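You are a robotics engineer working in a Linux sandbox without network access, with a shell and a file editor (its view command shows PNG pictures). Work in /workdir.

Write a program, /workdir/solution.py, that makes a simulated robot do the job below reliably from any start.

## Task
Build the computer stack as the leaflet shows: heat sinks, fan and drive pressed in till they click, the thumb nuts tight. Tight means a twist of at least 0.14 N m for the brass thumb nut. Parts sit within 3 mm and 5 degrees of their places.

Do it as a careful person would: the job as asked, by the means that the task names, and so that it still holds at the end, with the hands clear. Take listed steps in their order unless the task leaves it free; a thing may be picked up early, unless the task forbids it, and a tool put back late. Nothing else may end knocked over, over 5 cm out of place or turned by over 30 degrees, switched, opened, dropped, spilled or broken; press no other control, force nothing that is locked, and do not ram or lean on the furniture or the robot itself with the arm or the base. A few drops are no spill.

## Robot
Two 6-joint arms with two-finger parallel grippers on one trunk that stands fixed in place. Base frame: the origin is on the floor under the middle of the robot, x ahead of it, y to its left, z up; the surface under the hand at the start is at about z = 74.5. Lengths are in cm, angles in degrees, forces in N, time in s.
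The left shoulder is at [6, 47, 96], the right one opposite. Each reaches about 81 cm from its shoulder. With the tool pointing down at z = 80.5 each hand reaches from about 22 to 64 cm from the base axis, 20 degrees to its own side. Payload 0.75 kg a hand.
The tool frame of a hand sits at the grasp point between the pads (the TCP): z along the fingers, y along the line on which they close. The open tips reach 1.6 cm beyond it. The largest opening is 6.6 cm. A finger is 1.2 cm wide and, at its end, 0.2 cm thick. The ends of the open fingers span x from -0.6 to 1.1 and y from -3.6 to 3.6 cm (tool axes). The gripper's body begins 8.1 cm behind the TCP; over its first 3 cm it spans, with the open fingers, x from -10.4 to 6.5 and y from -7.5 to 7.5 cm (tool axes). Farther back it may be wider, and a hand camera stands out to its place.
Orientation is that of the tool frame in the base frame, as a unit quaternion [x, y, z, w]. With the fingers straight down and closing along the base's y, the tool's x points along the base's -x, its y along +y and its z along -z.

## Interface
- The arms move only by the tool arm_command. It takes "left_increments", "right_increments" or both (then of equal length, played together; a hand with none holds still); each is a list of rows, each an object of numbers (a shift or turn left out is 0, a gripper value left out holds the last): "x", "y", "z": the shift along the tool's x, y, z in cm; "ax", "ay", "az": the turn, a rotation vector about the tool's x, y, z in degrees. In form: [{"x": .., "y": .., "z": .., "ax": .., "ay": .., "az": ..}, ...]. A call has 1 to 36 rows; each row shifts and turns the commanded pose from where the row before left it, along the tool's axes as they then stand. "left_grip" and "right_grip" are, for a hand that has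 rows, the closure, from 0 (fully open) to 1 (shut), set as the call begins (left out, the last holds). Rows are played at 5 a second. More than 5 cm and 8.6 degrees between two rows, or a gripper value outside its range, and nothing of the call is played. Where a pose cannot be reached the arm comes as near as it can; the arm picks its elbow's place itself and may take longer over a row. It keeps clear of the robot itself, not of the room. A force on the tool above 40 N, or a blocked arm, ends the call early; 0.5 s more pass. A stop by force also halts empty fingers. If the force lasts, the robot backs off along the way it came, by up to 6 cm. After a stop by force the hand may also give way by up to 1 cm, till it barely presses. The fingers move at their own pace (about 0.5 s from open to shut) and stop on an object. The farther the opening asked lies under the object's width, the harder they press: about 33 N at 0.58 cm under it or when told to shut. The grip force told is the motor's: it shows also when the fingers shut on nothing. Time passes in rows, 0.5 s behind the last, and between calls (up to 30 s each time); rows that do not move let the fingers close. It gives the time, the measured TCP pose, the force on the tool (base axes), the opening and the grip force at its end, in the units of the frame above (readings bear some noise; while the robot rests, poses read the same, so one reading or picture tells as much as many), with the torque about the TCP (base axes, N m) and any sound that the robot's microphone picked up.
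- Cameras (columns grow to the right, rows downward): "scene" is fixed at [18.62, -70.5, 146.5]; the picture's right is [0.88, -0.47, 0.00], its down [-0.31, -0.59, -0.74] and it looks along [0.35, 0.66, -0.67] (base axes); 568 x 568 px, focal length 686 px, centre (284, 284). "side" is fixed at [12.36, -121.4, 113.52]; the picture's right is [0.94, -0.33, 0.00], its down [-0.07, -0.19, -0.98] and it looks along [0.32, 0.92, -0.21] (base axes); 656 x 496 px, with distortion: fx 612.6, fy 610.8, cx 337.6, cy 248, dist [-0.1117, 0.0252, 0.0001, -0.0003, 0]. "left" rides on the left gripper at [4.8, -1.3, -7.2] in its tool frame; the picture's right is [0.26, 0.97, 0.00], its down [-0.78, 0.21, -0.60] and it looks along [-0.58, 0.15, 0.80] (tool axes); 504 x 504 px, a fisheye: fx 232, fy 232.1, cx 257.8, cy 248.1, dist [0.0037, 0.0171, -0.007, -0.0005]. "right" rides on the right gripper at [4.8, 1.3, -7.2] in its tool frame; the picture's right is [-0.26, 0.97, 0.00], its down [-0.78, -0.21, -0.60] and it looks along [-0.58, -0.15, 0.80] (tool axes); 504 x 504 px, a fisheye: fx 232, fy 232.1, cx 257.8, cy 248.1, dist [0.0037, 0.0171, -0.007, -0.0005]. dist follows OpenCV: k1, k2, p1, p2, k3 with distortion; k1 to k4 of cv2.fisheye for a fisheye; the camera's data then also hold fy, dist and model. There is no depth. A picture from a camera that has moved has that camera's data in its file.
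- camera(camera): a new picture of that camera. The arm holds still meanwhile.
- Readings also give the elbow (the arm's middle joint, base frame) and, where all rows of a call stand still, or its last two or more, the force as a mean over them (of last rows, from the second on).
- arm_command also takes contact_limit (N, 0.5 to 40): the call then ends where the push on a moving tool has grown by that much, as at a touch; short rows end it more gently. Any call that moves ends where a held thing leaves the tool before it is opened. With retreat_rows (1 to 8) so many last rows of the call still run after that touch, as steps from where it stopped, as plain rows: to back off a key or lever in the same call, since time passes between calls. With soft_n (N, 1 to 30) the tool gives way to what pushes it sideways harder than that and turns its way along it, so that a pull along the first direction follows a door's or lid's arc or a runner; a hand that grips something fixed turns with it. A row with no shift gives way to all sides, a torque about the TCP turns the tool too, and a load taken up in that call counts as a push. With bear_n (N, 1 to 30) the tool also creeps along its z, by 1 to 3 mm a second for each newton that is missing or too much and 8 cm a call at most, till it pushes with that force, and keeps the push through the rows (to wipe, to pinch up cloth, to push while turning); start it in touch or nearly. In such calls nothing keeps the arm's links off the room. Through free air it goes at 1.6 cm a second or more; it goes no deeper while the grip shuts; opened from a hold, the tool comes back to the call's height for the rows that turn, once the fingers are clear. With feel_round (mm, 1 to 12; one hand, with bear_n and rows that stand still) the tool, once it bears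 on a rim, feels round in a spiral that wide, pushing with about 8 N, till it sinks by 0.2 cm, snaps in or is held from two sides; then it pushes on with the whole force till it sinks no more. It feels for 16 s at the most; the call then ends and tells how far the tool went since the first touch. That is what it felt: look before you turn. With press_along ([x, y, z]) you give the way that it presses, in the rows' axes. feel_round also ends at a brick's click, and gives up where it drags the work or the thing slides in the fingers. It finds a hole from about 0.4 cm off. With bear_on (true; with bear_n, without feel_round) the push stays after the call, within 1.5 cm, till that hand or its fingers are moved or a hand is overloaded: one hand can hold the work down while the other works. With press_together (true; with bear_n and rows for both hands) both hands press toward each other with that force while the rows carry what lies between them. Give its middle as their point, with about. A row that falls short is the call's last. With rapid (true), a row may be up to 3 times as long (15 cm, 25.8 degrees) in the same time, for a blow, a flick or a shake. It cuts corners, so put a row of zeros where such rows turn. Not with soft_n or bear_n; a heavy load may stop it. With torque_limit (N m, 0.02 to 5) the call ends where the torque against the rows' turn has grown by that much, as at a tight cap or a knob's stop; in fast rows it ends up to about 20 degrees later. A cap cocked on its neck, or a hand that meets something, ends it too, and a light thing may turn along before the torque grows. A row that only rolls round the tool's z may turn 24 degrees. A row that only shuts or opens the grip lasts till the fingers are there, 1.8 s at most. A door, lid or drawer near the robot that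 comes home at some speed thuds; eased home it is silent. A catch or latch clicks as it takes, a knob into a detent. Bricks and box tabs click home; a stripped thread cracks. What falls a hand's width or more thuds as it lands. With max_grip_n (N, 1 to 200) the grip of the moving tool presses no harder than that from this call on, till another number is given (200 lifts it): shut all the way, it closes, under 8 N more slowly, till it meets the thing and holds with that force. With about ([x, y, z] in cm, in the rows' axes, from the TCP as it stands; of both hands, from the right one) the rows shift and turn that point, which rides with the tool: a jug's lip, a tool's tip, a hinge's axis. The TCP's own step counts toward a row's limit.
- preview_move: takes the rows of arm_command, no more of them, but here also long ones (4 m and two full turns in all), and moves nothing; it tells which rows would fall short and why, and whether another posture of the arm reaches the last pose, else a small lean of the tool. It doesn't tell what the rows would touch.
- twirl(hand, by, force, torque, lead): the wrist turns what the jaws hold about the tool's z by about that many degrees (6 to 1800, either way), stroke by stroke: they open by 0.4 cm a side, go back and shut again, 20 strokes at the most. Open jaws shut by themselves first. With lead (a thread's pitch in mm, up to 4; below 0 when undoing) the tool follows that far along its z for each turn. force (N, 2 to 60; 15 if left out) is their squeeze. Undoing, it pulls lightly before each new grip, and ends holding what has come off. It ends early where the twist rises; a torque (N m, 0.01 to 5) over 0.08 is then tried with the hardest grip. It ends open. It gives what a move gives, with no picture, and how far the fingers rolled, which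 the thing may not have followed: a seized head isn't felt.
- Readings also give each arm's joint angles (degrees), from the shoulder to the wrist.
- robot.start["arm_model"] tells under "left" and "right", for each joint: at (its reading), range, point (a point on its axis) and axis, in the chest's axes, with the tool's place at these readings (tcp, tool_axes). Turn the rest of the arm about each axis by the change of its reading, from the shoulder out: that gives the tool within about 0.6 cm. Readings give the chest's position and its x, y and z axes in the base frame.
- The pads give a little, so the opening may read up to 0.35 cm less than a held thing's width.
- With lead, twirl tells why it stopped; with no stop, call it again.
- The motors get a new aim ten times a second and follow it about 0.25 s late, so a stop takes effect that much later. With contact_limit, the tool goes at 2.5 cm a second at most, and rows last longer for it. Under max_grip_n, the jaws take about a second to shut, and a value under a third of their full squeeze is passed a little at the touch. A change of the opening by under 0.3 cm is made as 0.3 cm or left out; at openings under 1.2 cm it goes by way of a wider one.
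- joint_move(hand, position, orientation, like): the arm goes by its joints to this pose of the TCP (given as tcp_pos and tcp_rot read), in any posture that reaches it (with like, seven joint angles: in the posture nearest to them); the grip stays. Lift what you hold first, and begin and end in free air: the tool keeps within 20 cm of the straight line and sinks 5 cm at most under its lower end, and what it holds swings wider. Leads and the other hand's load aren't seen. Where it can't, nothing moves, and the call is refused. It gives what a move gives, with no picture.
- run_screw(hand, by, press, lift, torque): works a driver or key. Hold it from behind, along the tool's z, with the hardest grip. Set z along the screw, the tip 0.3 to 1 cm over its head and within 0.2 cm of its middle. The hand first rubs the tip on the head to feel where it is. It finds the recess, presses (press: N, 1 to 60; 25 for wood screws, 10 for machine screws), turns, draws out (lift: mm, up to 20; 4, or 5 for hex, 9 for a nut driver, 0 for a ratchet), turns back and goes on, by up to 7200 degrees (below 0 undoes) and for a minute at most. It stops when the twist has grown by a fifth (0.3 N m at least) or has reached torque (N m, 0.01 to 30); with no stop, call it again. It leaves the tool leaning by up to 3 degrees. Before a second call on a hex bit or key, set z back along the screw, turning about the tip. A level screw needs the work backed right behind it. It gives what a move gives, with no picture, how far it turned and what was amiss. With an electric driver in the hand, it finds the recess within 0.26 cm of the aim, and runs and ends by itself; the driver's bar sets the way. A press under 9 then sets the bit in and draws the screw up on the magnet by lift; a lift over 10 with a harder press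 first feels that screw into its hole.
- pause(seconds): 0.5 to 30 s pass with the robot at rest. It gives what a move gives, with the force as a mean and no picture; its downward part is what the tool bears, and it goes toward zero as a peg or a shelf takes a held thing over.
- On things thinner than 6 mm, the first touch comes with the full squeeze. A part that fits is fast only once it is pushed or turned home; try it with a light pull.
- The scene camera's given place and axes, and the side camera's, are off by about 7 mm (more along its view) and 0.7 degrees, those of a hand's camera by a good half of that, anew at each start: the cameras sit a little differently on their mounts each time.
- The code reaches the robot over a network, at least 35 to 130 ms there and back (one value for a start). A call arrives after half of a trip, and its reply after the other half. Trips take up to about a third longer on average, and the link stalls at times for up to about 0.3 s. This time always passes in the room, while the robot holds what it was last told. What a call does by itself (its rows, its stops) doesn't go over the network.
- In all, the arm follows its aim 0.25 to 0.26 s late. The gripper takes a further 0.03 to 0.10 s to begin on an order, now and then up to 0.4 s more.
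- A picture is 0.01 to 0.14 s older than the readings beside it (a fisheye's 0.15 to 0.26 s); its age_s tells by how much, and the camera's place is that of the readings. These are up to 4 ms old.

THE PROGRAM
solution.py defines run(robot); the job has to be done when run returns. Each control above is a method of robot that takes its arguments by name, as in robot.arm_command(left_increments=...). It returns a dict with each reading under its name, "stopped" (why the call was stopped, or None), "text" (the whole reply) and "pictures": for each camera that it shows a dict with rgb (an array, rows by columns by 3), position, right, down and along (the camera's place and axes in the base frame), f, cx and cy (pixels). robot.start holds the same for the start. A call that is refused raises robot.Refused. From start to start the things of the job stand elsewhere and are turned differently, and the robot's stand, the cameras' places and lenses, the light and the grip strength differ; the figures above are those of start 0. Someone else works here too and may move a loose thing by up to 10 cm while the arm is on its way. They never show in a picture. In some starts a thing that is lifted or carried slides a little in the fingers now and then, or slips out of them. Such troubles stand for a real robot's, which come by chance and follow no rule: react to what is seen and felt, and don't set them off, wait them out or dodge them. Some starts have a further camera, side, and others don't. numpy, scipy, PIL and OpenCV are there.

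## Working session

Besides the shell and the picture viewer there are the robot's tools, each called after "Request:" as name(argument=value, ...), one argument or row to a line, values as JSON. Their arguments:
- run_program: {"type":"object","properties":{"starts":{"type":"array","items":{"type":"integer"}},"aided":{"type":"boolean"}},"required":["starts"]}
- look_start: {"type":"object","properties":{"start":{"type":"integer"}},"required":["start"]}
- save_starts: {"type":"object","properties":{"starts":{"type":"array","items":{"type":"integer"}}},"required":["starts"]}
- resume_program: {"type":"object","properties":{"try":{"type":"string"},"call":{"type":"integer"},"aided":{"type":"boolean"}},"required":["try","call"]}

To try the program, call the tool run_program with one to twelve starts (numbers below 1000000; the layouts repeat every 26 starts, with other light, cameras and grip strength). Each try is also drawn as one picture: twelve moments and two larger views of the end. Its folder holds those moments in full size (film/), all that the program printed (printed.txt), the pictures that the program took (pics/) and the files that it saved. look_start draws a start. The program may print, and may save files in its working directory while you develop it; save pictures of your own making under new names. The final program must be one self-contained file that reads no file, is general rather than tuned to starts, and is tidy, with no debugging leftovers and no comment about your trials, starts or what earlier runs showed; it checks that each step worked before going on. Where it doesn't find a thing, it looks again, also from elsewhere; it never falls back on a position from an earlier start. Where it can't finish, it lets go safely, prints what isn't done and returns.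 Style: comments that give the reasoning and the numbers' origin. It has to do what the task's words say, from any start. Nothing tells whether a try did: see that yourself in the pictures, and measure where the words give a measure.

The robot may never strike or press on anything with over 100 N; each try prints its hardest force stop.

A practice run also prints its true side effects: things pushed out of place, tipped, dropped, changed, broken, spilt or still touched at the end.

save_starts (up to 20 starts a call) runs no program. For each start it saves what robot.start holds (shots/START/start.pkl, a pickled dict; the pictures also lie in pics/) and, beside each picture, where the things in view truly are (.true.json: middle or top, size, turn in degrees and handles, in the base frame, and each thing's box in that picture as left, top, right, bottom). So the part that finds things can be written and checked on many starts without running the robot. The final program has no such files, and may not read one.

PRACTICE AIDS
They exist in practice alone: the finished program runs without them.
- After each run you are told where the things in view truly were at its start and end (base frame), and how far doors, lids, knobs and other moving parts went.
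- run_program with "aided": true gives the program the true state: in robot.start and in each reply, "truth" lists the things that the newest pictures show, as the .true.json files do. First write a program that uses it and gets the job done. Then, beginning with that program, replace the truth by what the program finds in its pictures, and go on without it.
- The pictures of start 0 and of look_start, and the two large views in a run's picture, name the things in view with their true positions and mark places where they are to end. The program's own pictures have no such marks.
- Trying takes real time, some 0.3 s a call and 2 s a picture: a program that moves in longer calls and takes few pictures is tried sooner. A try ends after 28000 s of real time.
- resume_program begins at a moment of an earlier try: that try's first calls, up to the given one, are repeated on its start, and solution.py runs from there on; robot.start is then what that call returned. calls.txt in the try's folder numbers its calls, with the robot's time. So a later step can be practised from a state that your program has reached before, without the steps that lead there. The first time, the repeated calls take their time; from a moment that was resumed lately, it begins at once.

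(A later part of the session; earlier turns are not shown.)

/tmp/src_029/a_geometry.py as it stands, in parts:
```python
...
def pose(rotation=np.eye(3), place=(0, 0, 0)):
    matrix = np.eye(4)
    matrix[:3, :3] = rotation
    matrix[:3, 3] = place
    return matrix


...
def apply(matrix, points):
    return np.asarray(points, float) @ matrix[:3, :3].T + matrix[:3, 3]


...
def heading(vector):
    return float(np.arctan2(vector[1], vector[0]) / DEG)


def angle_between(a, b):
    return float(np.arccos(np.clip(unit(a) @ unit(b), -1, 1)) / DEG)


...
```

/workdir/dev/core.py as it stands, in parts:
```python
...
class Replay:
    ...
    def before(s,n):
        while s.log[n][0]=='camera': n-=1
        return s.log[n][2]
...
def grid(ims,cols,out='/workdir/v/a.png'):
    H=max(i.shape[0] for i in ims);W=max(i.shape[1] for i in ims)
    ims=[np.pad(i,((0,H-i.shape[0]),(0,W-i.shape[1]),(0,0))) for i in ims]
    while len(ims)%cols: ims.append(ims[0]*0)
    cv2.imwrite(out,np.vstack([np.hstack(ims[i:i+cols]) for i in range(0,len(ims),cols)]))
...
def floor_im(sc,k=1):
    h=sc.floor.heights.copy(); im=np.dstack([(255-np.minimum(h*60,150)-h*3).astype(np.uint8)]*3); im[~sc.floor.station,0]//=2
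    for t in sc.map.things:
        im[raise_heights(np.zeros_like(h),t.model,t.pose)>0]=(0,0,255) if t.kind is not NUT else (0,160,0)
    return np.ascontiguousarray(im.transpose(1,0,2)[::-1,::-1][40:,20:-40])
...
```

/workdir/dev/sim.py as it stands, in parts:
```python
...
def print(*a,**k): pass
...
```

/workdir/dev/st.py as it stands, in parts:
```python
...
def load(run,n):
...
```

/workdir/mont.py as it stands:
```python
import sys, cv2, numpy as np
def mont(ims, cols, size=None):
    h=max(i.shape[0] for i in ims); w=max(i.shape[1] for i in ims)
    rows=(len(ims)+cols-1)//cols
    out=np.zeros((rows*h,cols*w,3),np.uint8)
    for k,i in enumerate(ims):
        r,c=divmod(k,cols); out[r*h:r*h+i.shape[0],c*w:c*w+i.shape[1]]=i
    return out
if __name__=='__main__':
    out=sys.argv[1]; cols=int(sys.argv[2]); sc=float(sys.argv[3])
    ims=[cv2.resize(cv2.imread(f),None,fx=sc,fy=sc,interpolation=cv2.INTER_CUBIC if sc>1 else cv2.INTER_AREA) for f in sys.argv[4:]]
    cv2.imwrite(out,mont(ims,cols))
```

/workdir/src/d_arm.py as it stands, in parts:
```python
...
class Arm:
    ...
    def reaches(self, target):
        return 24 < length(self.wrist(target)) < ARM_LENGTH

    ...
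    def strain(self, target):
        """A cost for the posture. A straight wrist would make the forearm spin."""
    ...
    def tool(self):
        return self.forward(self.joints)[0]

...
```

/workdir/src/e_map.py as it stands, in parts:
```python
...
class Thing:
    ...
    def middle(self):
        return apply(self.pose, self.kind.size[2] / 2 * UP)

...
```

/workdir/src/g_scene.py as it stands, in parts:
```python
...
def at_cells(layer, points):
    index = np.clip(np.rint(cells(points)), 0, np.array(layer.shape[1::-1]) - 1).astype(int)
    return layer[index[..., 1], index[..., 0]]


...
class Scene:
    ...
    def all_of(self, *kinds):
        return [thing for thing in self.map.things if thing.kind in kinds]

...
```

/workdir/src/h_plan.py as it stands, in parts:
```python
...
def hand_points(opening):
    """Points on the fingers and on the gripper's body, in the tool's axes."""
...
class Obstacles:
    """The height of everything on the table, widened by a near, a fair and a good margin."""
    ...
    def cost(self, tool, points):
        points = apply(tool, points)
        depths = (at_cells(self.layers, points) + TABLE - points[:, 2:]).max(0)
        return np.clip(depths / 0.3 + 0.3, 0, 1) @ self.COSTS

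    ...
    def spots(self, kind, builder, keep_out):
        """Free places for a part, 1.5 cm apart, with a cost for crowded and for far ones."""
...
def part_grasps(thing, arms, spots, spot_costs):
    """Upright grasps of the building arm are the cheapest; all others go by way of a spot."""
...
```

```bash
cd /workdir && cat src/d_arm.py; cat dev/harness.py dev/st.py dev/pv.py
```

```text
# ---------------------------------------------------------------------------
# The arms
# ---------------------------------------------------------------------------

TABLE = 74.5
DOWN = np.diag([-1.0, 1.0, -1.0])
REAL_JOINTS = [0, 1, 3, 4, 5, 6]   # the readings list a third joint that is fixed
HAND_LENGTH = 20.0                 # from the wrist's centre to the TCP
ARM_LENGTH = 59.3                  # to the wrist's centre, with the elbow still bent by 24 degrees

# Measured on the arm: how far each joint trails its command while it moves, how far
# gravity bends it per cm of lever, and how stiff it is (N cm per radian).
TRAIL = np.array([0.12, 0.78, 0.45, 0.15, 0.23, 0.2]) * DEG
SAG = np.array([0, 0.022, 0.014, 0, 0, 0]) * DEG
STIFFNESS = np.array([117, 630, 540, 30, 100, 30]) / DEG


def tool_rotation(yaw, lean=0.0, side=0.0):
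    """Fingers down and turned by yaw. lean swings their tips away from the camera's side."""
    return about_z(yaw) @ turn((0, -lean * DEG, 0)) @ turn((side * DEG, 0, 0)) @ DOWN


def at_height(where, z):
    return shift(z=z - where[2, 3]) @ where


class Trouble(Exception):
    """A step didn't work out, and may be tried again."""


class Link:
    """The connection to the robot. It keeps the newest readings and counts the snaps heard."""

    def __init__(self, robot):
        self.robot, self.start, self.readings = robot, robot.start, robot.start
        self.snaps = 0

    def call(self, name, **arguments):
        try:
            self.readings = getattr(self.robot, name)(**arguments)
        except self.robot.Refused as refusal:
            raise Trouble(f"the robot refused: {refusal}") from refusal
        self.snaps += any(sound in self.readings.get("heard", "") for sound in ("snap", "click"))
        NOTE("call", name, self.readings)  #DEV
        return self.readings

    def shot(self, camera):
        return self.robot.camera(camera=camera)["pictures"][camera]


class Arm:
    """One arm, steered in true poses.

    The true joint angles differ from their readings by constant offsets, which
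    the map estimates from the pictures, along with the camera's mount.
    """

    def __init__(self, link, hand):
        self.link, self.hand = link, hand
        model, chest = link.start["arm_model"][hand], link.start["chest position"]
        self.home = np.array(model["at"])[REAL_JOINTS] * DEG
        self.limits = np.array(model["range"])[REAL_JOINTS] * DEG
        self.points = np.array(model["point"])[REAL_JOINTS] + chest
        self.axes = unit(np.array(model["axis"])[REAL_JOINTS])
        self.home_tool = squared_up(pose(np.array(model["tool_axes"]).T,
                                         np.add(model["tcp"], chest)))
        self.shoulder = self.points[1]
        self.offsets = np.zeros(6)
        self.mount = inverse(self.read_pose()) @ Picture(link.start["pictures"][hand]).told
        self.command = self.read_pose()
        self.bias = np.zeros(6)
        self.load = None   # the thing in the fingers, with its pose in the tool's axes
        self.tint = None   # the table's colour as this arm's camera shows it

    def reading(self, name):
        return self.link.readings[f"{self.hand}_{name}"]

    def read_pose(self):
        return pose(Rotation.from_quat(self.reading("tcp_rot")).as_matrix(),
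                    self.reading("tcp_pos"))

    def forward(self, joints):
        """The tool's pose at these joint angles, and its 6 x 6 Jacobian."""
        moved, axes, points = np.eye(4), [], []
        for axis, point, angle in zip(self.axes, self.points, joints - self.home):
            axes.append(moved[:3, :3] @ axis)
            points.append(moved[:3, :3] @ point + moved[:3, 3])
            rotation = turn(axis * angle)
            moved = moved @ pose(rotation, point - rotation @ point)
        tool = moved @ self.home_tool
        return tool, np.c_[np.cross(axes, tool[:3, 3] - points), axes].T

    def solve(self, target, joints):
        """The joint angles nearest to the given ones that reach the target."""
        scale = np.repeat([1.0, HAND_LENGTH], 3)
        for _ in range(40):
            tool, jacobian = self.forward(joints)
            miss = scale * np.r_[target[:3, 3] - tool[:3, 3],
                                 turn_vector(target[:3, :3] @ tool[:3, :3].T)]
            if length(miss) < 1e-3:
                break
            jacobian = jacobian * scale[:, None]
            step = np.linalg.solve(jacobian.T @ jacobian + 0.05 * np.eye(6), jacobian.T @ miss)
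            joints = joints + step * min(1, 0.35 / np.abs(step).max())
            joints[2] = max(joints[2], 8 * DEG)
        return joints

    def posture(self, target):
        """The joint angles for a target, with the elbow up and the roll within its range."""
        toward = heading(target[:3, 3] - self.shoulder)
        joints = np.array([toward * self.axes[0, 2], 45, 55, 0, 70, 0]) * DEG
        tool, jacobian = self.forward(joints)
        aligned = swing(target[:3, 2], tool[:3, 2]) @ target[:3, :3]
        joints[5] = turn_vector(aligned @ tool[:3, :3].T) @ jacobian[3:, 5]
        joints = self.solve(target, joints)
        joints[5] = wrap(joints[5], 2 * np.pi)
        return joints

    def wrist(self, target):
        """The wrist's centre, from the shoulder, with the tool at the target."""
        return target[:3, 3] - HAND_LENGTH * target[:3, 2] - self.shoulder

    def reaches(self, target):
        return 24 < length(self.wrist(target)) < ARM_LENGTH

    def within_reach(self, target):
        """The target, drawn toward the shoulder at its own height if it is too far."""
        wrist = self.wrist(target)
        room = np.sqrt((ARM_LENGTH + 0.4) ** 2 - wrist[2] ** 2)
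        return shift(*wrist[:2] * min(0, room / length(wrist[:2]) - 1)) @ target

    def strain(self, target):
        """A cost for the posture. A straight wrist would make the forearm spin."""
        joints = self.posture(target)
        margins = np.minimum(joints - self.limits[:, 0], self.limits[:, 1] - joints) / DEG
        # The shoulder needs nearly all of its range for the farthest parts.
        if margins[1] < 0.5 or margins[5] < 10 or joints[4] < 12 * DEG or abs(joints[3]) > 95 * DEG:
            return np.inf
        return (abs(joints[3]) + 0.3 * abs(joints[5] - self.joints[5])) / 2 + (
            max(4 - margins[1], 0) + max(25 - joints[4] / DEG, 0) / 4)

    @property
    def joints(self):
        """The true joint angles. The pose's reading refines theirs, which are rounded."""
        joints = np.array(self.reading("joint angles"))[REAL_JOINTS] * DEG
        tool, jacobian = self.forward(joints)
        miss, slopes = self.read_pose()[:3, 3] - tool[:3, 3], jacobian[:3]
        fine = slopes.T @ np.linalg.solve(slopes @ slopes.T + 100 * np.eye(3), miss)
        return joints + fine + self.offsets

    @property
    def tool(self):
        return self.forward(self.joints)[0]

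    @property
    def opening(self):
        return self.reading("grip_width")

    def _aim(self, joints, direction, push):
        """The pose to command so that joints moving in this direction arrive and push."""
        jacobian = self.forward(joints)[1]
        lead = TRAIL * direction + SAG * jacobian[2] + self.bias
        return self.forward(joints - self.offsets + lead + push @ jacobian[:3] / STIFFNESS)[0]

    def _rows(self, aims):
        """Rows within the robot's limits (5 cm, 8.6 degrees) that pass through the aims."""
        rows = []
        for aim in aims:
            way = aim[:3, 3] - self.command[:3, 3]
            spin = turn_vector(self.command[:3, :3].T @ aim[:3, :3])
            count = int(max(length(way) / 4.9, length(spin) / (8.4 * DEG))) + 1
            for k in range(count):
                step = (self.command[:3, :3] @ turn(spin * k / count)).T @ way
                values = np.r_[step, spin / DEG] / count
                rows.append(dict(zip(("x", "y", "z", "ax", "ay", "az"), map(float, values))))
            self.command = aim
        return rows

    def _play(self, rows, opening=None, **settings):
        if opening is not None:
            settings[f"{self.hand}_grip"] = float(np.clip(1 - opening / FULL_OPENING, 0, 1))
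        for first in range(0, len(rows), 36):
            part = {f"{self.hand}_increments": rows[first:first + 36]}
            if self.link.call("arm_command", **part, **settings)["stopped"]:
                self.guess_command()
                return False
        return True

    def path(self, joints, target, step):
        """Joint angles along a straight line, at most step cm apart and ever closer at its end."""
        place, last = self.forward(joints)[0][:3, 3], self.posture(target)
        spin = np.abs(last - joints)[[0, 3, 5]].sum()
        count = int(1.5 * max(length(target[:3, 3] - place) / step, spin / (8 * DEG))) + 1
        for share in 1 - (1 - np.arange(1, count + 1) / count) ** 1.5:
            between = joints + share * (last - joints)
            passing = pose(self.forward(between)[0][:3, :3],
                           place + share * (target[:3, 3] - place))
            yield share, self.solve(self.within_reach(passing), between)

    def move(self, *targets, step=4.0, opening=None, push=0.0, learn=0.3):
        """Goes straight from target to target, and at the last pushes down with push N.

        Returns whether the robot played it all. What the joints miss at the end
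        goes into the bias with the share learn, which must be 0 in touch.
        """
        joints, aims = self.joints, []
        for target in targets:
            first = joints
            path = list(self.path(first, self.within_reach(target), step))
            for (share, following), (before, _) in zip(path, [(0, None)] + path):
                direction = np.tanh((following - joints) / (share - before) / (0.2 * DEG))
                joints = following
                force = push * share * (target is targets[-1])
                aims.append(self._aim(joints, direction, -UP * force))
        done = self._play(self._rows(aims) + [{"x": 0.0}], opening)
        NOTE("joints", self.hand, joints, self.joints, direction, self.forward(joints)[1][2], self.bias, push, learn, done)  #DEV
        if done and learn and length((self.forward(joints)[0] - self.tool)[:3, 3]) > 1.3:
            # Friction leaves 0.7 cm at the most, so the robot has cut the way short.
            self.guess_command()
            done = False
        if done:
            self.bias += learn * np.clip(joints - self.joints, -DEG, DEG)
        NOTE("move", self.hand, self.tool[:3, 3] - targets[-1][:3, 3], push, self.reading("force"), self.opening)  #DEV
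        return done

    def grip(self, opening):
        self._play([{"x": 0.0}], opening)

    def roll(self, degrees, step, opening=None, feed=0.0, pivot=0.0, **settings):
        """Turns about the tool's axis, or about one pivot cm along its x from it.

        Without a pivot only the last joint moves. Returns whether it got there.
        """
        count = int(np.ceil(abs(degrees) / step)) or 1
        self.command = self.command @ pose(about_z(degrees), (pivot, 0, feed)) @ shift(-pivot)
        rows = [{"az": float(degrees / count), "z": feed / count}] * count
        if pivot:
            settings["about"] = [pivot, 0.0, 0.0]
        # The fingers get 0.6 s to open first.
        return self._play([{"x": 0.0}] * 3 * (opening is not None) + rows, opening, **settings)

    def guess_command(self):
        """Takes the commanded pose for the one that would hold the arm where it is."""
        self.command = self._aim(self.joints, 0, np.zeros(3))

    def synchronise(self):
        """Makes the commanded pose known again. To be used in free air."""
        self.bias = np.zeros(6)
        self.guess_command()
        self.link.call("joint_move", hand=self.hand,
                       position=[float(value) for value in self.command[:3, 3]],
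                       orientation=[float(value) for value in
                                    Rotation.from_matrix(self.command[:3, :3]).as_quat()])
# development harness: solution.py execs this; src is snapshotted at the start of each try
exec(open('/workdir/dev/core.py').read())
sys.path.insert(0,'/workdir/dev'); from rec import Rec
import traceback,resource
os.makedirs('fits',exist_ok=True)
_log=open('notes.txt','w'); _S=dict(n=0,t=0,pic=-1,truth=None,job=None)
def _f(x):
    if isinstance(x,Fit): return 'sup %.2f exp %.0f sur %.0f'%(x.support,x.expected,x.surprise)
    if isinstance(x,float) or isinstance(x,np.floating): return '%.2f'%x
    if isinstance(x,list) and x and isinstance(x[0],Fit): return '(%.2f %.2f)'%(x[0].support,x[1].support)
    if isinstance(x,np.ndarray) and x.shape==(6,): return str(x[:3])+str((x[3:]/DEG).round(1))
    return str(x)
def NOTE(tag,*a):
    if tag=='call':
        r=a[1]; _S['t']=r['time']; extra=[l for l in r['text'].split('\n') if not l.startswith(('left','right','chest','time','truth'))]
        if not(extra or r['stopped']): return
        a=(a[0],r['stopped'],' | '.join(extra)[:400])
    rec=_S['rec']; n=len(rec.log)-1
    if tag=='joints':
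        pickle.dump((n,)+a,_jl); _jl.flush(); return
    if tag=='audit':
        if a[1]==len(STEPS) and globals().get('AUDIT'): audit(a[0])
        return
    if tag=='step':
        _states[n]=snapshot(a[0]); pickle.dump(_states,open('states.pkl','wb')); a=a[1:]
    if tag in('load','check') or (tag=='track' and (not a[2] or (a[0]=='frame' and a[1].pose[2,3]<24))):
        try: cv2.imwrite(f'fits/{n:04d}_{tag}_{a[0].replace(" ","")}.jpg',label(draw([a[1]],300,gain=1.3),f'{n} {tag} {a[0][:7]} {a[1].support:.2f}'))
        except Exception as e: pass
    if tag=='check': a=a+(a[1].twist,)
    line=f"{n} t{_S['t']:.0f} {tag} "+' '.join(_f(x) for x in a)
    _log.write(line+'\n'); _log.flush()
_states={}; _jl=open('joints.pkl','wb')
def audit(job):
    arm=job.builder
    def curve(n,d):
        out=[]; j0=arm.reading('joint angles')[-1]
        for k in range(n):
            arm.command=arm.command@pose(about_z(d)); arm._play([{'az':d},{'x':0.},{'x':0.}])
            out.append((j0-arm.reading('joint angles')[-1],arm.reading('wrist_torque')[2]))
            if abs(out[-1][1])>.4: break
        return ' '.join('%.1f:%.2f'%o for o in out)
    for i in range(15,19):
        frame=job.find(FRAME); nut=apply(frame.pose,STEPS[i][1])
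        wound=arm.posture(pose(DOWN,nut+(0.55+TIP)*UP)); wound[5]=ROLL_RANGE*DEG; tool=arm.forward(wound)[0]
        job.travel(arm,at_height(tool,CLEAR),2.9); job.go(arm,shift(z=1.0)@tool,step=1.,learn=.6)
        nut=job.centre_on(nut,.3); NOTE('AUD free',curve(3,1.5)); arm.grip(0)
        NOTE('AUD fwd' if i%2 else 'AUD back',curve(14,1.5 if i%2 else -1.0),arm.opening)
        job.release(arm,2.9,CLEAR-arm.tool[2,3]); job.scene.map.loosen(frame,NUDGE); arm.grip(6.6); job.check_seat(i)
def snapshot(job):
    sc=job.scene
    return pickle.dumps(dict(arms=[{k:getattr(a,k) for k in('offsets','mount','command','bias','tint')} for a in job.arms],
        things=[(t.kind.name,t.pose,t.on_table,t.misses,t.setbacks) for t in sc.map.things],cov=sc.map.covariance,floor=sc.floor.__dict__,
        built=sc.built,hints={k.name:v for k,v in job.hints.items()},active=job.active and job.active.hand,rounds=job.rounds))
def restore(rec,state=True):
    job=Job(rec); job.link.readings=rec.now
    if not state: return job
    S=pickle.load(open(f'/workdir/runs/{RESUME[0]}/states.pkl','rb')); st=pickle.loads(S[max(k for k in S if k<=RESUME[1]+1)]); sc=job.scene
    for a,d in zip(job.arms,st['arms']): a.__dict__.update(d)
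    K={k.name:k for k in KINDS}
    for n,p,o,m,b in st['things']:
        t=Thing(K[n],sc.models[K[n]],p); t.misses,t.setbacks=m,b; sc.map.things.append(t)
    sc.map.covariance=st['cov']; sc.floor=Floor.__new__(Floor); sc.floor.__dict__.update(st['floor'])
    sc.set_built(st['built']); job.hints={K[k]:v for k,v in st['hints'].items()}
    job.active={a.hand:a for a in job.arms}.get(st['active']); job.rounds=st['rounds']
    return job
_run=run
def run(robot):
    rec=_S['rec']=Rec(robot)
    if 'RESUME' in globals():
        old=pickle.load(open(f'/workdir/runs/{RESUME[0]}/log.pkl','rb'))[0][2]
        for p in old['pictures'].values(): p['rgb']=cv2.imdecode(p['rgb'],1)[...,::-1]
        rec.now=robot.start; rec.start=old; rec.log=[('start',{},old)]+[('skip',{},{})]*RESUME[1]
    t0=time.time(); c0=time.process_time()
    try: (globals().get('experiment') or _run)(rec)
    except Exception: traceback.print_exc(file=sys.stdout)
    print('calls',len(rec.log),'sim %.0f real %.0f cpu %.0f mem %d'%(_S['t'],time.time()-t0,time.process_time()-c0,resource.getrusage(0).ru_maxrss//1024))
    rec.save()
# restores the job's state of a logged run offline: job,R=load(run,n); job.view(n)
exec(open('/workdir/dev/core.py').read())
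def NOTE(tag,*a):
    if tag in SHOW: print(tag,*['sup %.2f exp %.0f sur %.0f'%(x.support,x.expected,x.surprise) if isinstance(x,Fit) else x for x in a])
SHOW=set()
def load(run,n):
    R=Replay(run); job=Job(R); R.link=job.link; R.arms={a.hand:a for a in job.arms}
    S=pickle.load(open(f'/workdir/runs/{run}/states.pkl','rb')); st=pickle.loads(S[max(k for k in S if k<=n)]); sc=job.scene
    for a,d in zip(job.arms,st['arms']): a.__dict__.update(d)
    K={k.name:k for k in KINDS}
    for nm,p,o,m,b in st['things']:
        t=Thing(K[nm],sc.models[K[nm]],p); t.misses,t.setbacks=m,b; sc.map.things.append(t)
    sc.map.covariance=st['cov']; sc.floor=Floor.__new__(Floor); sc.floor.__dict__.update(st['floor']); sc.set_built(st['built'])
    return job,R
# pv.py run cols size halfbox n[:x,y]...  -> crops of logged pictures (by call number)
import sys,pickle,cv2,numpy as np
sys.path.insert(0,'/workdir'); from mont import mont
log=pickle.load(open(f'/workdir/runs/{sys.argv[1]}/log.pkl','rb')); cols,size,half=map(int,sys.argv[2:5]); ims=[]
for a in sys.argv[5:]:
    n,*c=a.split(':'); p=list(log[int(n)][2]['pictures'].values())[0]['rgb']
    im=cv2.imdecode(p,1) if p.ndim<3 else p[...,::-1]
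    x,y=map(int,c[0].split(',')) if c else (252,252); s=size/2/half
    im=cv2.warpAffine(np.ascontiguousarray(im),np.array([[s,0,-(x-half)*s],[0,s,-(y-half)*s]]),(size,size),flags=cv2.INTER_CUBIC)
    cv2.putText(im,n,(3,14),0,.5,(0,255,255),1); ims.append(im)
cv2.imwrite('/workdir/v/a.png',mont(ims,cols))
```

```bash
cd /workdir && grep -n -E "trouble|step|grasp|rest |new thumb" runs/034_start80/notes.txt | tail -40 | cut -c1-200; cat runs/034_start80/printed.txt | tail -15
```

```text
605:285 t563 step 7
610:287 t567 grasp left add-on board [52.11 39.05 76.25] 0.01 0.35
647:311 t598 step 8
651:313 t602 grasp left fan [30.85 32.03 75.09] 0.04 0.07
690:338 t640 step 9
694:340 t643 grasp left drive [35.79 19.02 75.1 ] 0.05 0.16
732:367 t685 step 10
737:369 t688 grasp left short spacer [40.85 10.58 75.62] 0.00 0.05
762:389 t720 step 11
767:392 t732 grasp right short spacer [ 54.36 -14.86  75.6 ] 6.00 0.06
776:400 t742 rest right short spacer [34.  -0.5 74.5] 0.06
785:409 t761 grasp left short spacer [34.05 -0.75 75.6 ] 0.00 0.01
812:429 t789 step 12
815:431 t795 grasp left short spacer [65.21 18.52 75.6 ] 8.04 20.00
826:439 t807 rest left short spacer [43.  10.  74.5] 0.14
836:447 t819 grasp left short spacer [42.83 10.06 75.6 ] 0.00 0.01
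860:465 t845 step 13
907:491 t901 grasp left short spacer [55.92 -0.1  76.18] 9.21 32.02
920:501 t921 rest left short spacer [43.  10.  74.5] 0.31
931:509 t934 grasp left short spacer [42.87  9.92 75.6 ] 0.00 0.01
958:530 t966 step 14
961:532 t971 grasp left top panel [61.28 39.66 75.93] 0.00 0.44
988:554 t1005 step 15
996:556 t1010 grasp left thumb nut [47.02  5.24 75.07] 0.00 0.02
1078:647 t1166 step 16
1082:649 t1172 grasp left thumb nut [39.17  2.09 75.09] 0.00 0.03
1164:745 t1336 step 17
1170:748 t1350 grasp right thumb nut [ 67.09 -12.11  75.09] 9.80 37.99
1182:757 t1363 rest right thumb nut [47.5 10.  74.5] 0.11
1192:766 t1385 grasp left thumb nut [47.35  9.86 75.1 ] 0.00 0.01
1276:865 t1545 step 18
1277:865 t1545 trouble the thumb nut can't be reached
1278:865 t1545 trouble the thumb nut can't be reached
1279:865 t1545 trouble the thumb nut can't be reached
1280:865 t1545 trouble the thumb nut can't be reached
1281:865 t1545 trouble the thumb nut can't be reached
1282:865 t1545 trouble the thumb nut can't be reached
1283:865 t1545 trouble the thumb nut can't be reached
1284:865 t1545 trouble the thumb nut can't be reached
1285:865 t1545 step 18
thumb nut: the thumb nut can't be reached
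thumb nut: the thumb nut can't be reached
thumb nut: the thumb nut can't be reached
thumb nut: the thumb nut can't be reached
thumb nut: the thumb nut can't be reached
thumb nut: the thumb nut can't be reached
thumb nut: the thumb nut can't be reached
thumb nut: the thumb nut can't be reached
not done: thumb nut
calls 868 sim 1555 real 1681 cpu 185 mem 289
```

```bash
cd /workdir && cat dev/core.py dev/why.py | head -120; ls runs/034_start80
```

```text
# loads the src modules into one namespace for offline work
import os
os.environ['OMP_NUM_THREADS']=os.environ['OPENBLAS_NUM_THREADS']='1'
import glob,pickle,sys,json,time
sys.path.insert(0,'/workdir')
for _f in sorted(glob.glob('/workdir/src/*.py')): exec(compile(open(_f).read(),_f,'exec'),globals())
from mont import mont
np.set_printoptions(precision=2,suppress=True,linewidth=200)
def draw(fits,sc=3,box=None,pic=None,gain=1.0):
    pic=pic or fits[0].picture
    S=[f.sighting()[0] for f in fits]
    px=np.vstack([s.pixels for s in S]+[np.zeros((0,2))])
    if box is None:
        if len(px): box=np.r_[px.min(0)-12,px.max(0)+12]
        else: box=[0,0,504,504]
    x0,y0,x1,y1=[int(v) for v in box]
    if sc>20: sc=sc/max(x1-x0,y1-y0)
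    M=np.array([[sc,0,-(x0-.5)*sc-.5],[0,sc,-(y0-.5)*sc-.5]])
    rgb=255*(pic.rgb/255)**(1/gain)
    im=cv2.warpAffine(np.ascontiguousarray(rgb[...,::-1]).astype(np.uint8),M,(int((x1-x0)*sc),int((y1-y0)*sc)),flags=cv2.INTER_CUBIC)
    for s in S:
        if len(s.pixels)<1: continue
        o,st=s.match(1.5)
        for p,a,b in zip(s.pixels@M[:,:2].T+M[:,2],o,st):
            cv2.circle(im,(int(p[0]*8),int(p[1]*8)),8,(0,220,0) if abs(a)<.7 and b>5 else (0,0,255),-1,cv2.LINE_AA,3)
    return im
def label(im,t):
    cv2.putText(im,t,(3,14),0,.45,(0,0,0),3); cv2.putText(im,t,(3,14),0,.45,(0,255,255),1); return im
def tpose(t): return pose(about_z(t['yaw']),[t['centre'][0],t['centre'][1],t['foot_top_z'][0]])
def rpose(r,h): return pose(Rotation.from_quat(r[h+'_tcp_rot']).as_matrix(),r[h+'_tcp_pos'])
MR=np.array([[.2564,.9666,0],[-.7759,.2056,-.5964],[-.5764,.1531,.8027]]).T
def mount0(h):
    R=MR if h=='left' else np.diag([1,-1,1])@MR@np.diag([-1,1,1])
    return pose(Rotation.from_matrix(R).as_matrix(),[4.83,-1.28 if h=='left' else 1.28,-7.25])

from scipy.optimize import least_squares
class Replay:
    """stands in for the robot: gives the logged views lazily"""
    def __init__(s,run):
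        s.log=pickle.load(open(f'/workdir/runs/{run}/log.pkl','rb')); s.start=s.log[0][2]
        s.start['pictures']={h:s.shot(p) for h,p in s.start['pictures'].items()}
        s.old=run.startswith('012'); s.link=Link(s); s.arms={h:Arm(s.link,h) for h in('left','right')}
        s.cams=[(n,list(e[2]['pictures'])[0]) for n,e in enumerate(s.log) if e[0]=='camera']
        for h,a in s.arms.items():
            n=[n for n,c in s.cams if c==h][:1]
            p=s.shot(s.log[n[0]][2]['pictures'][h]) if n and not run.startswith('012') else s.start['pictures'][h]
            f=Fit(Picture(p),finger_model(6.6),inverse(a.mount),spread(.45,.3)).search(); a.mount=inverse(f.pose); a.finger_support=f.support
        s.truth=list({(t['name'],tuple(t['centre'])):t for e in s.log[:33] for t in e[2].get('truth',[])}.values())
        s.high=[n for n,h in s.cams if h in s.arms and s.before(n)[h+'_tcp_pos'][2]>92]
    def shot(s,p): return dict(p,rgb=cv2.imdecode(p['rgb'],1)[...,::-1]) if p['rgb'].ndim<3 else p
    def before(s,n):
        while s.log[n][0]=='camera': n-=1
        return s.log[n][2]
    def view(s,n):
        s.link.readings=s.before(n); (h,p),=s.log[n][2]['pictures'].items()
        v=View(s.arms[h],s.shot(p)); v.truth=s.log[n][2].get('truth'); v.opening=s.arms[h].opening; return v
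    def survey(s): return [s.view(n) for n in (s.high[:6] if s.old else s.high[2:13])]
def grid(ims,cols,out='/workdir/v/a.png'):
    H=max(i.shape[0] for i in ims);W=max(i.shape[1] for i in ims)
    ims=[np.pad(i,((0,H-i.shape[0]),(0,W-i.shape[1]),(0,0))) for i in ims]
    while len(ims)%cols: ims.append(ims[0]*0)
    cv2.imwrite(out,np.vstack([np.hstack(ims[i:i+cols]) for i in range(0,len(ims),cols)]))
NAMES={'stack frame':'frame','vented top panel':'top panel','small fan':'fan','finned drive':'drive'}
def compare(things,truth):
    out=[];used=set();errs=[]
    for t in truth:
        n=NAMES.get(t['name'],t['name']); c=[x for x in things if x.kind.name==n]
        b=min(c,key=lambda x:length(x.middle-t['centre']),default=None)
        if b is None or length((b.middle-t['centre'])[:2])>2: out.append(f"MISSING {n} {t['centre']} tilt {t['tilt']}"); continue
        used.add(b); errs.append(b.middle-t['centre']); tilt=angle_between(b.pose[:3,2],UP)
        dy=wrap(heading(b.pose[:3,0])-t['yaw'],b.kind.period) if b.kind.period else 0
        if abs(dy)>5 or abs(tilt-t['tilt'])>3 or abs(errs[-1][2])>.25: out.append(f"OFF {n} yaw {dy:.0f} tilt {tilt:.0f}/{t['tilt']} dz {errs[-1][2]:.2f}")
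    out+=[f"EXTRA {x.kind.name} {x.middle.round(1)}" for x in things if x not in used and x.kind is not NUT]
    return f"nuts {sum(x.kind is NUT for x in things)} maxerr {np.abs(errs).max(0)} "+'; '.join(out)
def floor_im(sc,k=1):
    h=sc.floor.heights.copy(); im=np.dstack([(255-np.minimum(h*60,150)-h*3).astype(np.uint8)]*3); im[~sc.floor.station,0]//=2
    for t in sc.map.things:
        im[raise_heights(np.zeros_like(h),t.model,t.pose)>0]=(0,0,255) if t.kind is not NUT else (0,160,0)
    return np.ascontiguousarray(im.transpose(1,0,2)[::-1,::-1][40:,20:-40])
TRACE=[]
def NOTE(*a): TRACE.append(a)
NOMAIN=1
exec(open('/workdir/dev/sim.py').read())
for arg in sys.argv[1:]:
    name,x,y=arg.split(','); d=Dry(name); sc=d.scene
    t=min(sc.map.things,key=lambda t:length(t.middle[:2]-(float(x),float(y))))
    fr=sc.all_of(FRAME)
    ob=Obstacles(sc,(t,*fr)); 
    opts=list(board_grasps(t,d.builder) if t.kind in BOARDS else part_grasps(t,d.arms,*ob.spots(t.kind,d.builder,NOWHERE)))
    R=[]
    for o in opts:
        if o.arm.reaches(o.tool):
            c=ob.cost(o.tool,hand_points(o.opening))
            P=apply(o.tool,hand_points(o.opening)); dep=at_cells(ob.layers,P)[:,0]+TABLE-P[:,2]; k=dep.argmax()
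            R.append((c,o.arm.hand,round(angle_between(o.tool[:3,2],-UP)),round(heading(o.tool[:3,2])),o.cost,dep[k],hand_points(o.opening)[k],P[k],o))
    R.sort(key=lambda r:r[0]+r[4])
    _print(name,t.kind.name,t.middle,t.on_table,len(R),'reach')
    for r in R[:4]: _print('   %.1f %s lean %d dir %d cost %.1f dep %.2f'%r[:6],r[6],r[7],'strain %.1f'%r[8].arm.strain(r[8].tool),(r[8].arm.posture(r[8].tool)/DEG).round())
calls.txt
film
film.png
fits
joints.pkl
log.pkl
notes.txt
pics
printed.txt
solution.py
states.pkl
```

```bash
cd /workdir && cat > /tmp/a.py <<'E'
exec(open('/workdir/dev/st.py').read())
job,R=load('034_start80',865); sc=job.scene; job.link.readings=R.before(865)
for t in sc.map.things: print(t.kind.name,t.middle,t.lying,t.on_table,t.misses,t.setbacks,heading(t.pose[:3,0]))
t=sc.all_of(NUT)[0]; fr=sc.all_of(FRAME)
for but in ((t,),(t,*fr)):
    ob=Obstacles(sc,but)
    opts=list(part_grasps(t,job.arms,*ob.spots(t.kind,job.builder,NOWHERE)))
    Rr=[]
    for o in opts:
        if o.arm.reaches(o.tool):
            c=ob.cost(o.tool,hand_points(o.opening))
            P=apply(o.tool,hand_points(o.opening)); dep=at_cells(ob.layers,P)[:,0]+TABLE-P[:,2]; k=dep.argmax()
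            Rr.append((c,o.arm.hand,round(angle_between(o.tool[:3,2],-UP)),round(heading(o.tool[:3,2])),o.cost,dep[k],hand_points(o.opening)[k],P[k],o))
    Rr.sort(key=lambda r:r[0]+r[4]); print(len(Rr))
    for r in Rr[:4]: print('   %.1f %s lean %d dir %d cost %.1f dep %.2f'%r[:6],r[6],r[7],'strain %.1f'%r[8].arm.strain(r[8].tool))
ims=[floor_im(sc)]
for n in (40,200,530): 
    j,_=load('034_start80',n) if n>60 else (None,None)
    if j: ims.append(floor_im(j.scene)); print(n,[(x.kind.name,x.middle.round(1)) for x in j.scene.all_of(NUT,FRAME)])
grid(ims,3)
E
python /tmp/a.py; grep -n -E "prepare|pulled" runs/034_start80/notes.txt | cut -c1-200
```

```text
frame [50.16 22.55 78.18] False True 0 0 -114.20434056730322
thumb nut [62.95 -1.67 75.07] False True 0 8 -0.0184279720821696
7
   13.9 right lean 50 dir 15 cost 11.0 dep -0.01 [ 1.37  2.18 -0.96] [60.06 -0.19 76.01] strain inf
   30.5 right lean 44 dir 30 cost 10.4 dep 0.11 [ 1.25  2.65 -0.36] [60.05 -0.28 75.89] strain 3.6
   30.5 right lean 44 dir 45 cost 10.4 dep 0.11 [ 1.25  2.65 -0.36] [59.79 -1.08 75.89] strain 3.4
   45.5 left lean 50 dir -45 cost 11.0 dep 0.29 [ 1.25 -2.65 -0.36] [59.76 -2.22 75.71] strain inf
7
   13.9 right lean 50 dir 15 cost 11.0 dep -0.01 [ 1.37  2.18 -0.96] [60.06 -0.19 76.01] strain inf
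   30.5 right lean 44 dir 30 cost 10.4 dep 0.11 [ 1.25  2.65 -0.36] [60.05 -0.28 75.89] strain 3.6
   30.5 right lean 44 dir 45 cost 10.4 dep 0.11 [ 1.25  2.65 -0.36] [59.79 -1.08 75.89] strain 3.4
   45.5 left lean 50 dir -45 cost 11.0 dep 0.29 [ 1.25 -2.65 -0.36] [59.76 -2.22 75.71] strain inf
200 [('thumb nut', array([39.1,  2. , 75.1])), ('thumb nut', array([47. ,  5. , 75.1])), ('frame', array([50.5, 21.9, 78.2])), ('thumb nut', array([62.9, -1.7, 75.1])), ('thumb nut', array([ 67. , -12.1,  75.1]))]
530 [('thumb nut', array([39.2,  2.1, 75.1])), ('thumb nut', array([47.1,  5.1, 75.1])), ('frame', array([50.6, 22. , 78.2])), ('thumb nut', array([63. , -1.7, 75.1])), ('thumb nut', array([ 67.1, -12.1,  75.1]))]
226:54 t145 prepare (array([-2.36,  1.85,  0.  ]), np.float64(1.5039434073934979)) ['drive'] False 0.91
253:71 t187 prepare (array([-2.08,  2.17,  0.  ]), np.float64(1.5047260766149069)) [] False 0.90
269:82 t217 pulled [-2.15  1.55 -0.  ] [-0.02 -0.08 -0.  ][-0.  -0.  -0.4]
270:82 t217 prepare None [] False -1.86
```

```bash
cd /workdir && cat > /tmp/b.py <<'E'
exec(open('/workdir/dev/st.py').read())
job,R=load('034_start80',865); sc=job.scene
ims=[]
for n in (200,865):
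    j,_=load('034_start80',n); im=floor_im(j.scene); ims.append(cv2.resize(im,None,fx=1.6,fy=1.6,interpolation=cv2.INTER_NEAREST))
p=R.log[0][2]['pictures']['scene']['rgb'][...,::-1]
ims.append(np.ascontiguousarray(p))
grid(ims,2)
print([ (t['name'],t['centre']) for t in R.truth if 'plate' in t['name'] or 'holder' in t['name'] or 'rack' in t['name'] or 'spacer' in t['name']])
E
python /tmp/b.py
```

```text
[('long spacer', [37.8, 25.7, 76.0]), ('short spacer', [54.0, -14.7, 75.6]), ('long spacer', [33.5, -9.0, 76.0]), ('short spacer', [64.7, 18.6, 75.6]), ('long spacer', [40.9, 14.5, 76.0]), ('short spacer', [40.5, 10.6, 75.6]), ('long spacer', [52.4, 2.0, 76.6]), ('short spacer', [55.4, 0.0, 76.2])]
```

View /workdir/v/a.png

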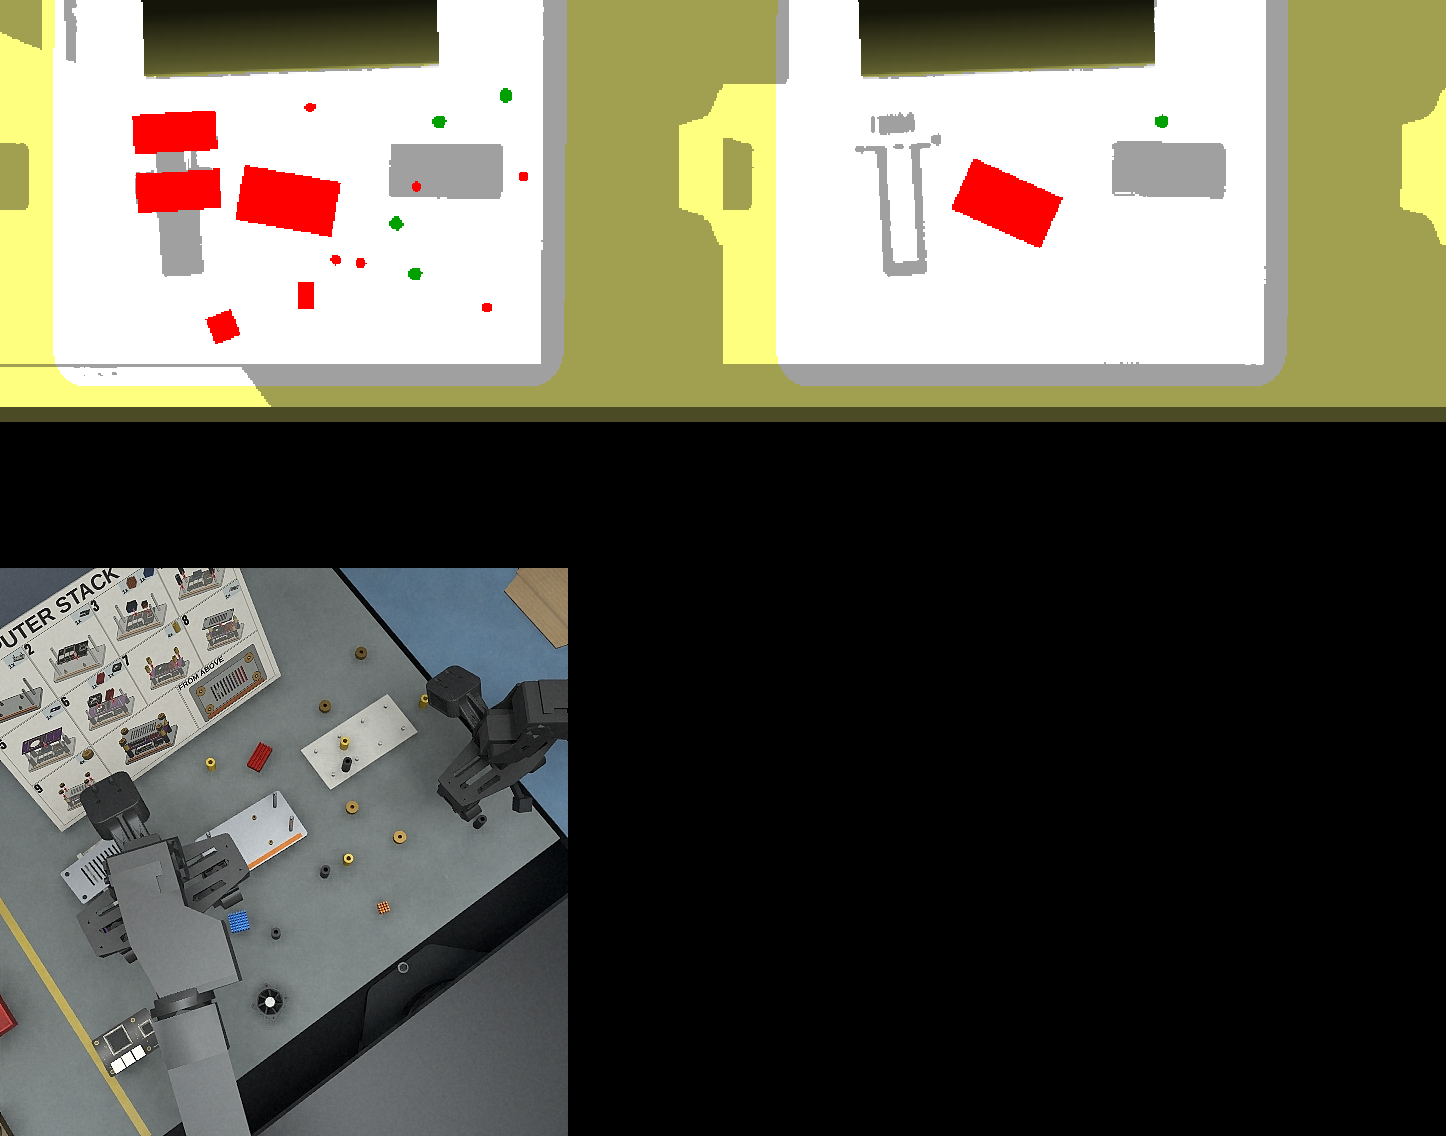

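```bash
cd /workdir && grep -n -E "trouble|step|grasp|rest |new add|load add|heard" runs/034_start81/notes.txt | tail -32 | cut -c1-220; N=$(grep -E "step 7" runs/034_start81/notes.txt | head -1 | cut -d' ' -f1); echo $N; awk -v n=$N '$1>=n && $1<=n+16' runs/034_start81/notes.txt | cut -c1-200
```

```text
169:51 t117 grasp left thumb nut [51.43 28.99 75.1 ] 0.00 0.00
185:59 t127 rest left thumb nut [44.5 22.  74.5] 0.02
225:89 t209 grasp left main board [36.86 28.87 75.35] 0.04 0.17
257:110 t240 step 1
263:112 t244 grasp left large heat sink [39.95 38.49 75.3 ] 0.28 0.04
300:140 t288 call arm_command None heard: snap
304:141 t290 step 2
313:143 t294 grasp left small heat sink [33.63  5.68 75.2 ] 0.46 0.04
354:171 t337 call arm_command None heard: snap
358:172 t339 step 3
364:174 t343 grasp left long spacer [34.69 19.45 76.01] 0.00 0.03
390:192 t369 step 4
395:194 t374 grasp left long spacer [56.06 41.98 75.99] 0.00 0.10
425:214 t403 step 5
429:216 t406 grasp left long spacer [44.33 34.18 76.  ] 0.00 0.10
457:235 t438 step 6
461:237 t442 grasp left long spacer [57.51  3.41 75.99] 8.70 26.01
471:245 t454 rest left long spacer [37.   5.5 74.5] 0.37
482:253 t468 grasp left long spacer [36.98  5.79 76.  ] 0.00 0.03
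532:287 t519 step 7
536:289 t524 grasp left add-on board [42.98 52.15 76.17] 0.04 0.07
543:295 t532 load add-on board sup 0.75 exp 430 sur 0 [-0.01  0.02  0.03][ 0.3 -0.  -0. ] [0.38 0.01 1.18]
548:298 t538 trouble the add-on board slipped out of the fingers
555:300 t540 new add-on board sup 0.70 exp 445 sur 4 0.97 -83.09 [42.58 42.84 74.49]
557:300 t540 trouble the add-on board can't be reached
558:300 t540 trouble the add-on board can't be reached
559:300 t540 trouble the add-on board can't be reached
560:300 t540 trouble the add-on board can't be reached
561:300 t540 trouble the add-on board can't be reached
562:300 t540 trouble the add-on board can't be reached
563:300 t540 trouble the add-on board can't be reached
564:300 t540 step 7
287
287 t519 track frame sup 0.73 exp 917 sur 1 True
287 t519 track thumb nut sup 0.73 exp 40 sur 1 True
287 t519 check long spacer sup 0.79 exp 44 sur 2 [ 0.08  0.19 -0.  ][-0.7  0.1 -0. ]
287 t519 step 7
288 t524 move left [-0.12  0.11 -0.12] 0.00 [0.6, 0.2, 1.9] 6.59
289 t524 track add-on board sup 0.77 exp 445 sur 4 True
289 t524 track top panel sup 0.76 exp 158 sur 1 True
289 t524 grasp left add-on board [42.98 52.15 76.17] 0.04 0.07
290 t526 move left [-0.01 -0.01 -0.09] 0.00 [0.8, 0.2, 3.8] 6.59
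291 t527 move left [0.05 0.07 0.08] 0.00 [1.0, 0.5, 3.7] 6.59
291 t527 settle 1 0.09 [0.05 0.07 0.08]
292 t528 move left [-0.1   0.05  0.02] 0.00 [0.4, 0.5, 4.6] 6.59
293 t530 closed 5.79 5.90 [ 0.01 -0.04  0.02][ 0.1 -0.  -0. ] True
294 t532 move left [-0.09 -0.01  0.01] 0.00 [-0.9, -0.3, -7.4] 5.79
295 t532 load add-on board sup 0.75 exp 430 sur 0 [-0.01  0.02  0.03][ 0.3 -0.  -0. ] [0.38 0.01 1.18]
295 t532 seat add-on board 0.36
296 t536 call arm_command stopped in row 12 (left hand): the held thing left the tool; the commanded pose is now the measured one stopped in row 12 (left hand): the held thing left the tool; the comma
296 t536 move left [ 0.45 17.29 -0.51] 0.00 [0.4, -0.6, -0.1] 0.00
297 t537 move left [-0.11 -0.01 -0.07] 0.00 [0.5, -0.1, -6.8] 0.00
298 t538 trouble the add-on board slipped out of the fingers
299 t540 move left [-0.05  0.04  0.09] 0.00 [9.4, -1.3, -2.3] 6.59
300 t540 track frame sup 0.65 exp 146 sur 2 True
300 t540 track top panel sup 0.61 exp 166 sur 1 True
300 t540 track fan sup 0.62 exp 100 sur 3 True
300 t540 track short spacer sup 0.83 exp 60 sur 3 True
300 t540 track thumb nut sup 0.68 exp 25 sur 2 True
300 t540 new add-on board sup 0.70 exp 445 sur 4 0.97 -83.09 [42.58 42.84 74.49]
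300 t540 ring add-on board 0.89
300 t540 trouble the add-on board can't be reached
300 t540 trouble the add-on board can't be reached
300 t540 trouble the add-on board can't be reached
300 t540 trouble the add-on board can't be reached
300 t540 trouble the add-on board can't be reached
300 t540 trouble the add-on board can't be reached
300 t540 trouble the add-on board can't be reached
300 t540 step 7
301 t548 move left [-0.14 -0.04  0.12] 0.00 [6.8, -1.3, 1.6] 6.59
302 t549 move right [ 0.12 -0.05 -0.27] 0.00 [-4.5, -2.5, -2.9] 6.59
```

```bash
cd /workdir && grep -h -E "slipped out|slid in" runs/0[23]*/printed.txt | sort | uniq -c; grep -l -E "slipped out" runs/0[23]*/printed.txt | wc -l; ls -d runs/02[1-9]* runs/03* | wc -l;  grep -E "slipped out" runs/02[7-9]*/printed.txt runs/03*/printed.txt | grep -v "thumb nut"
```

```text
      1 add-on board: the add-on board slipped out of the fingers
      2 drive: the drive has slid in the fingers
      1 fan: the fan slipped out of the fingers
      5 long spacer: the long spacer has slid in the fingers
      2 main board: the main board slipped out of the fingers
      1 small heat sink: the small heat sink has slid in the fingers
      1 thumb nut: the thumb nut has slid in the fingers
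      8 thumb nut: the thumb nut slipped out of the fingers
      1 top panel: the top panel slipped out of the fingers
13
65
runs/027_start58/printed.txt:top panel: the top panel slipped out of the fingers
runs/033_start74/printed.txt:main board: the main board slipped out of the fingers
runs/034_start74/printed.txt:main board: the main board slipped out of the fingers
runs/034_start81/printed.txt:add-on board: the add-on board slipped out of the fingers
```

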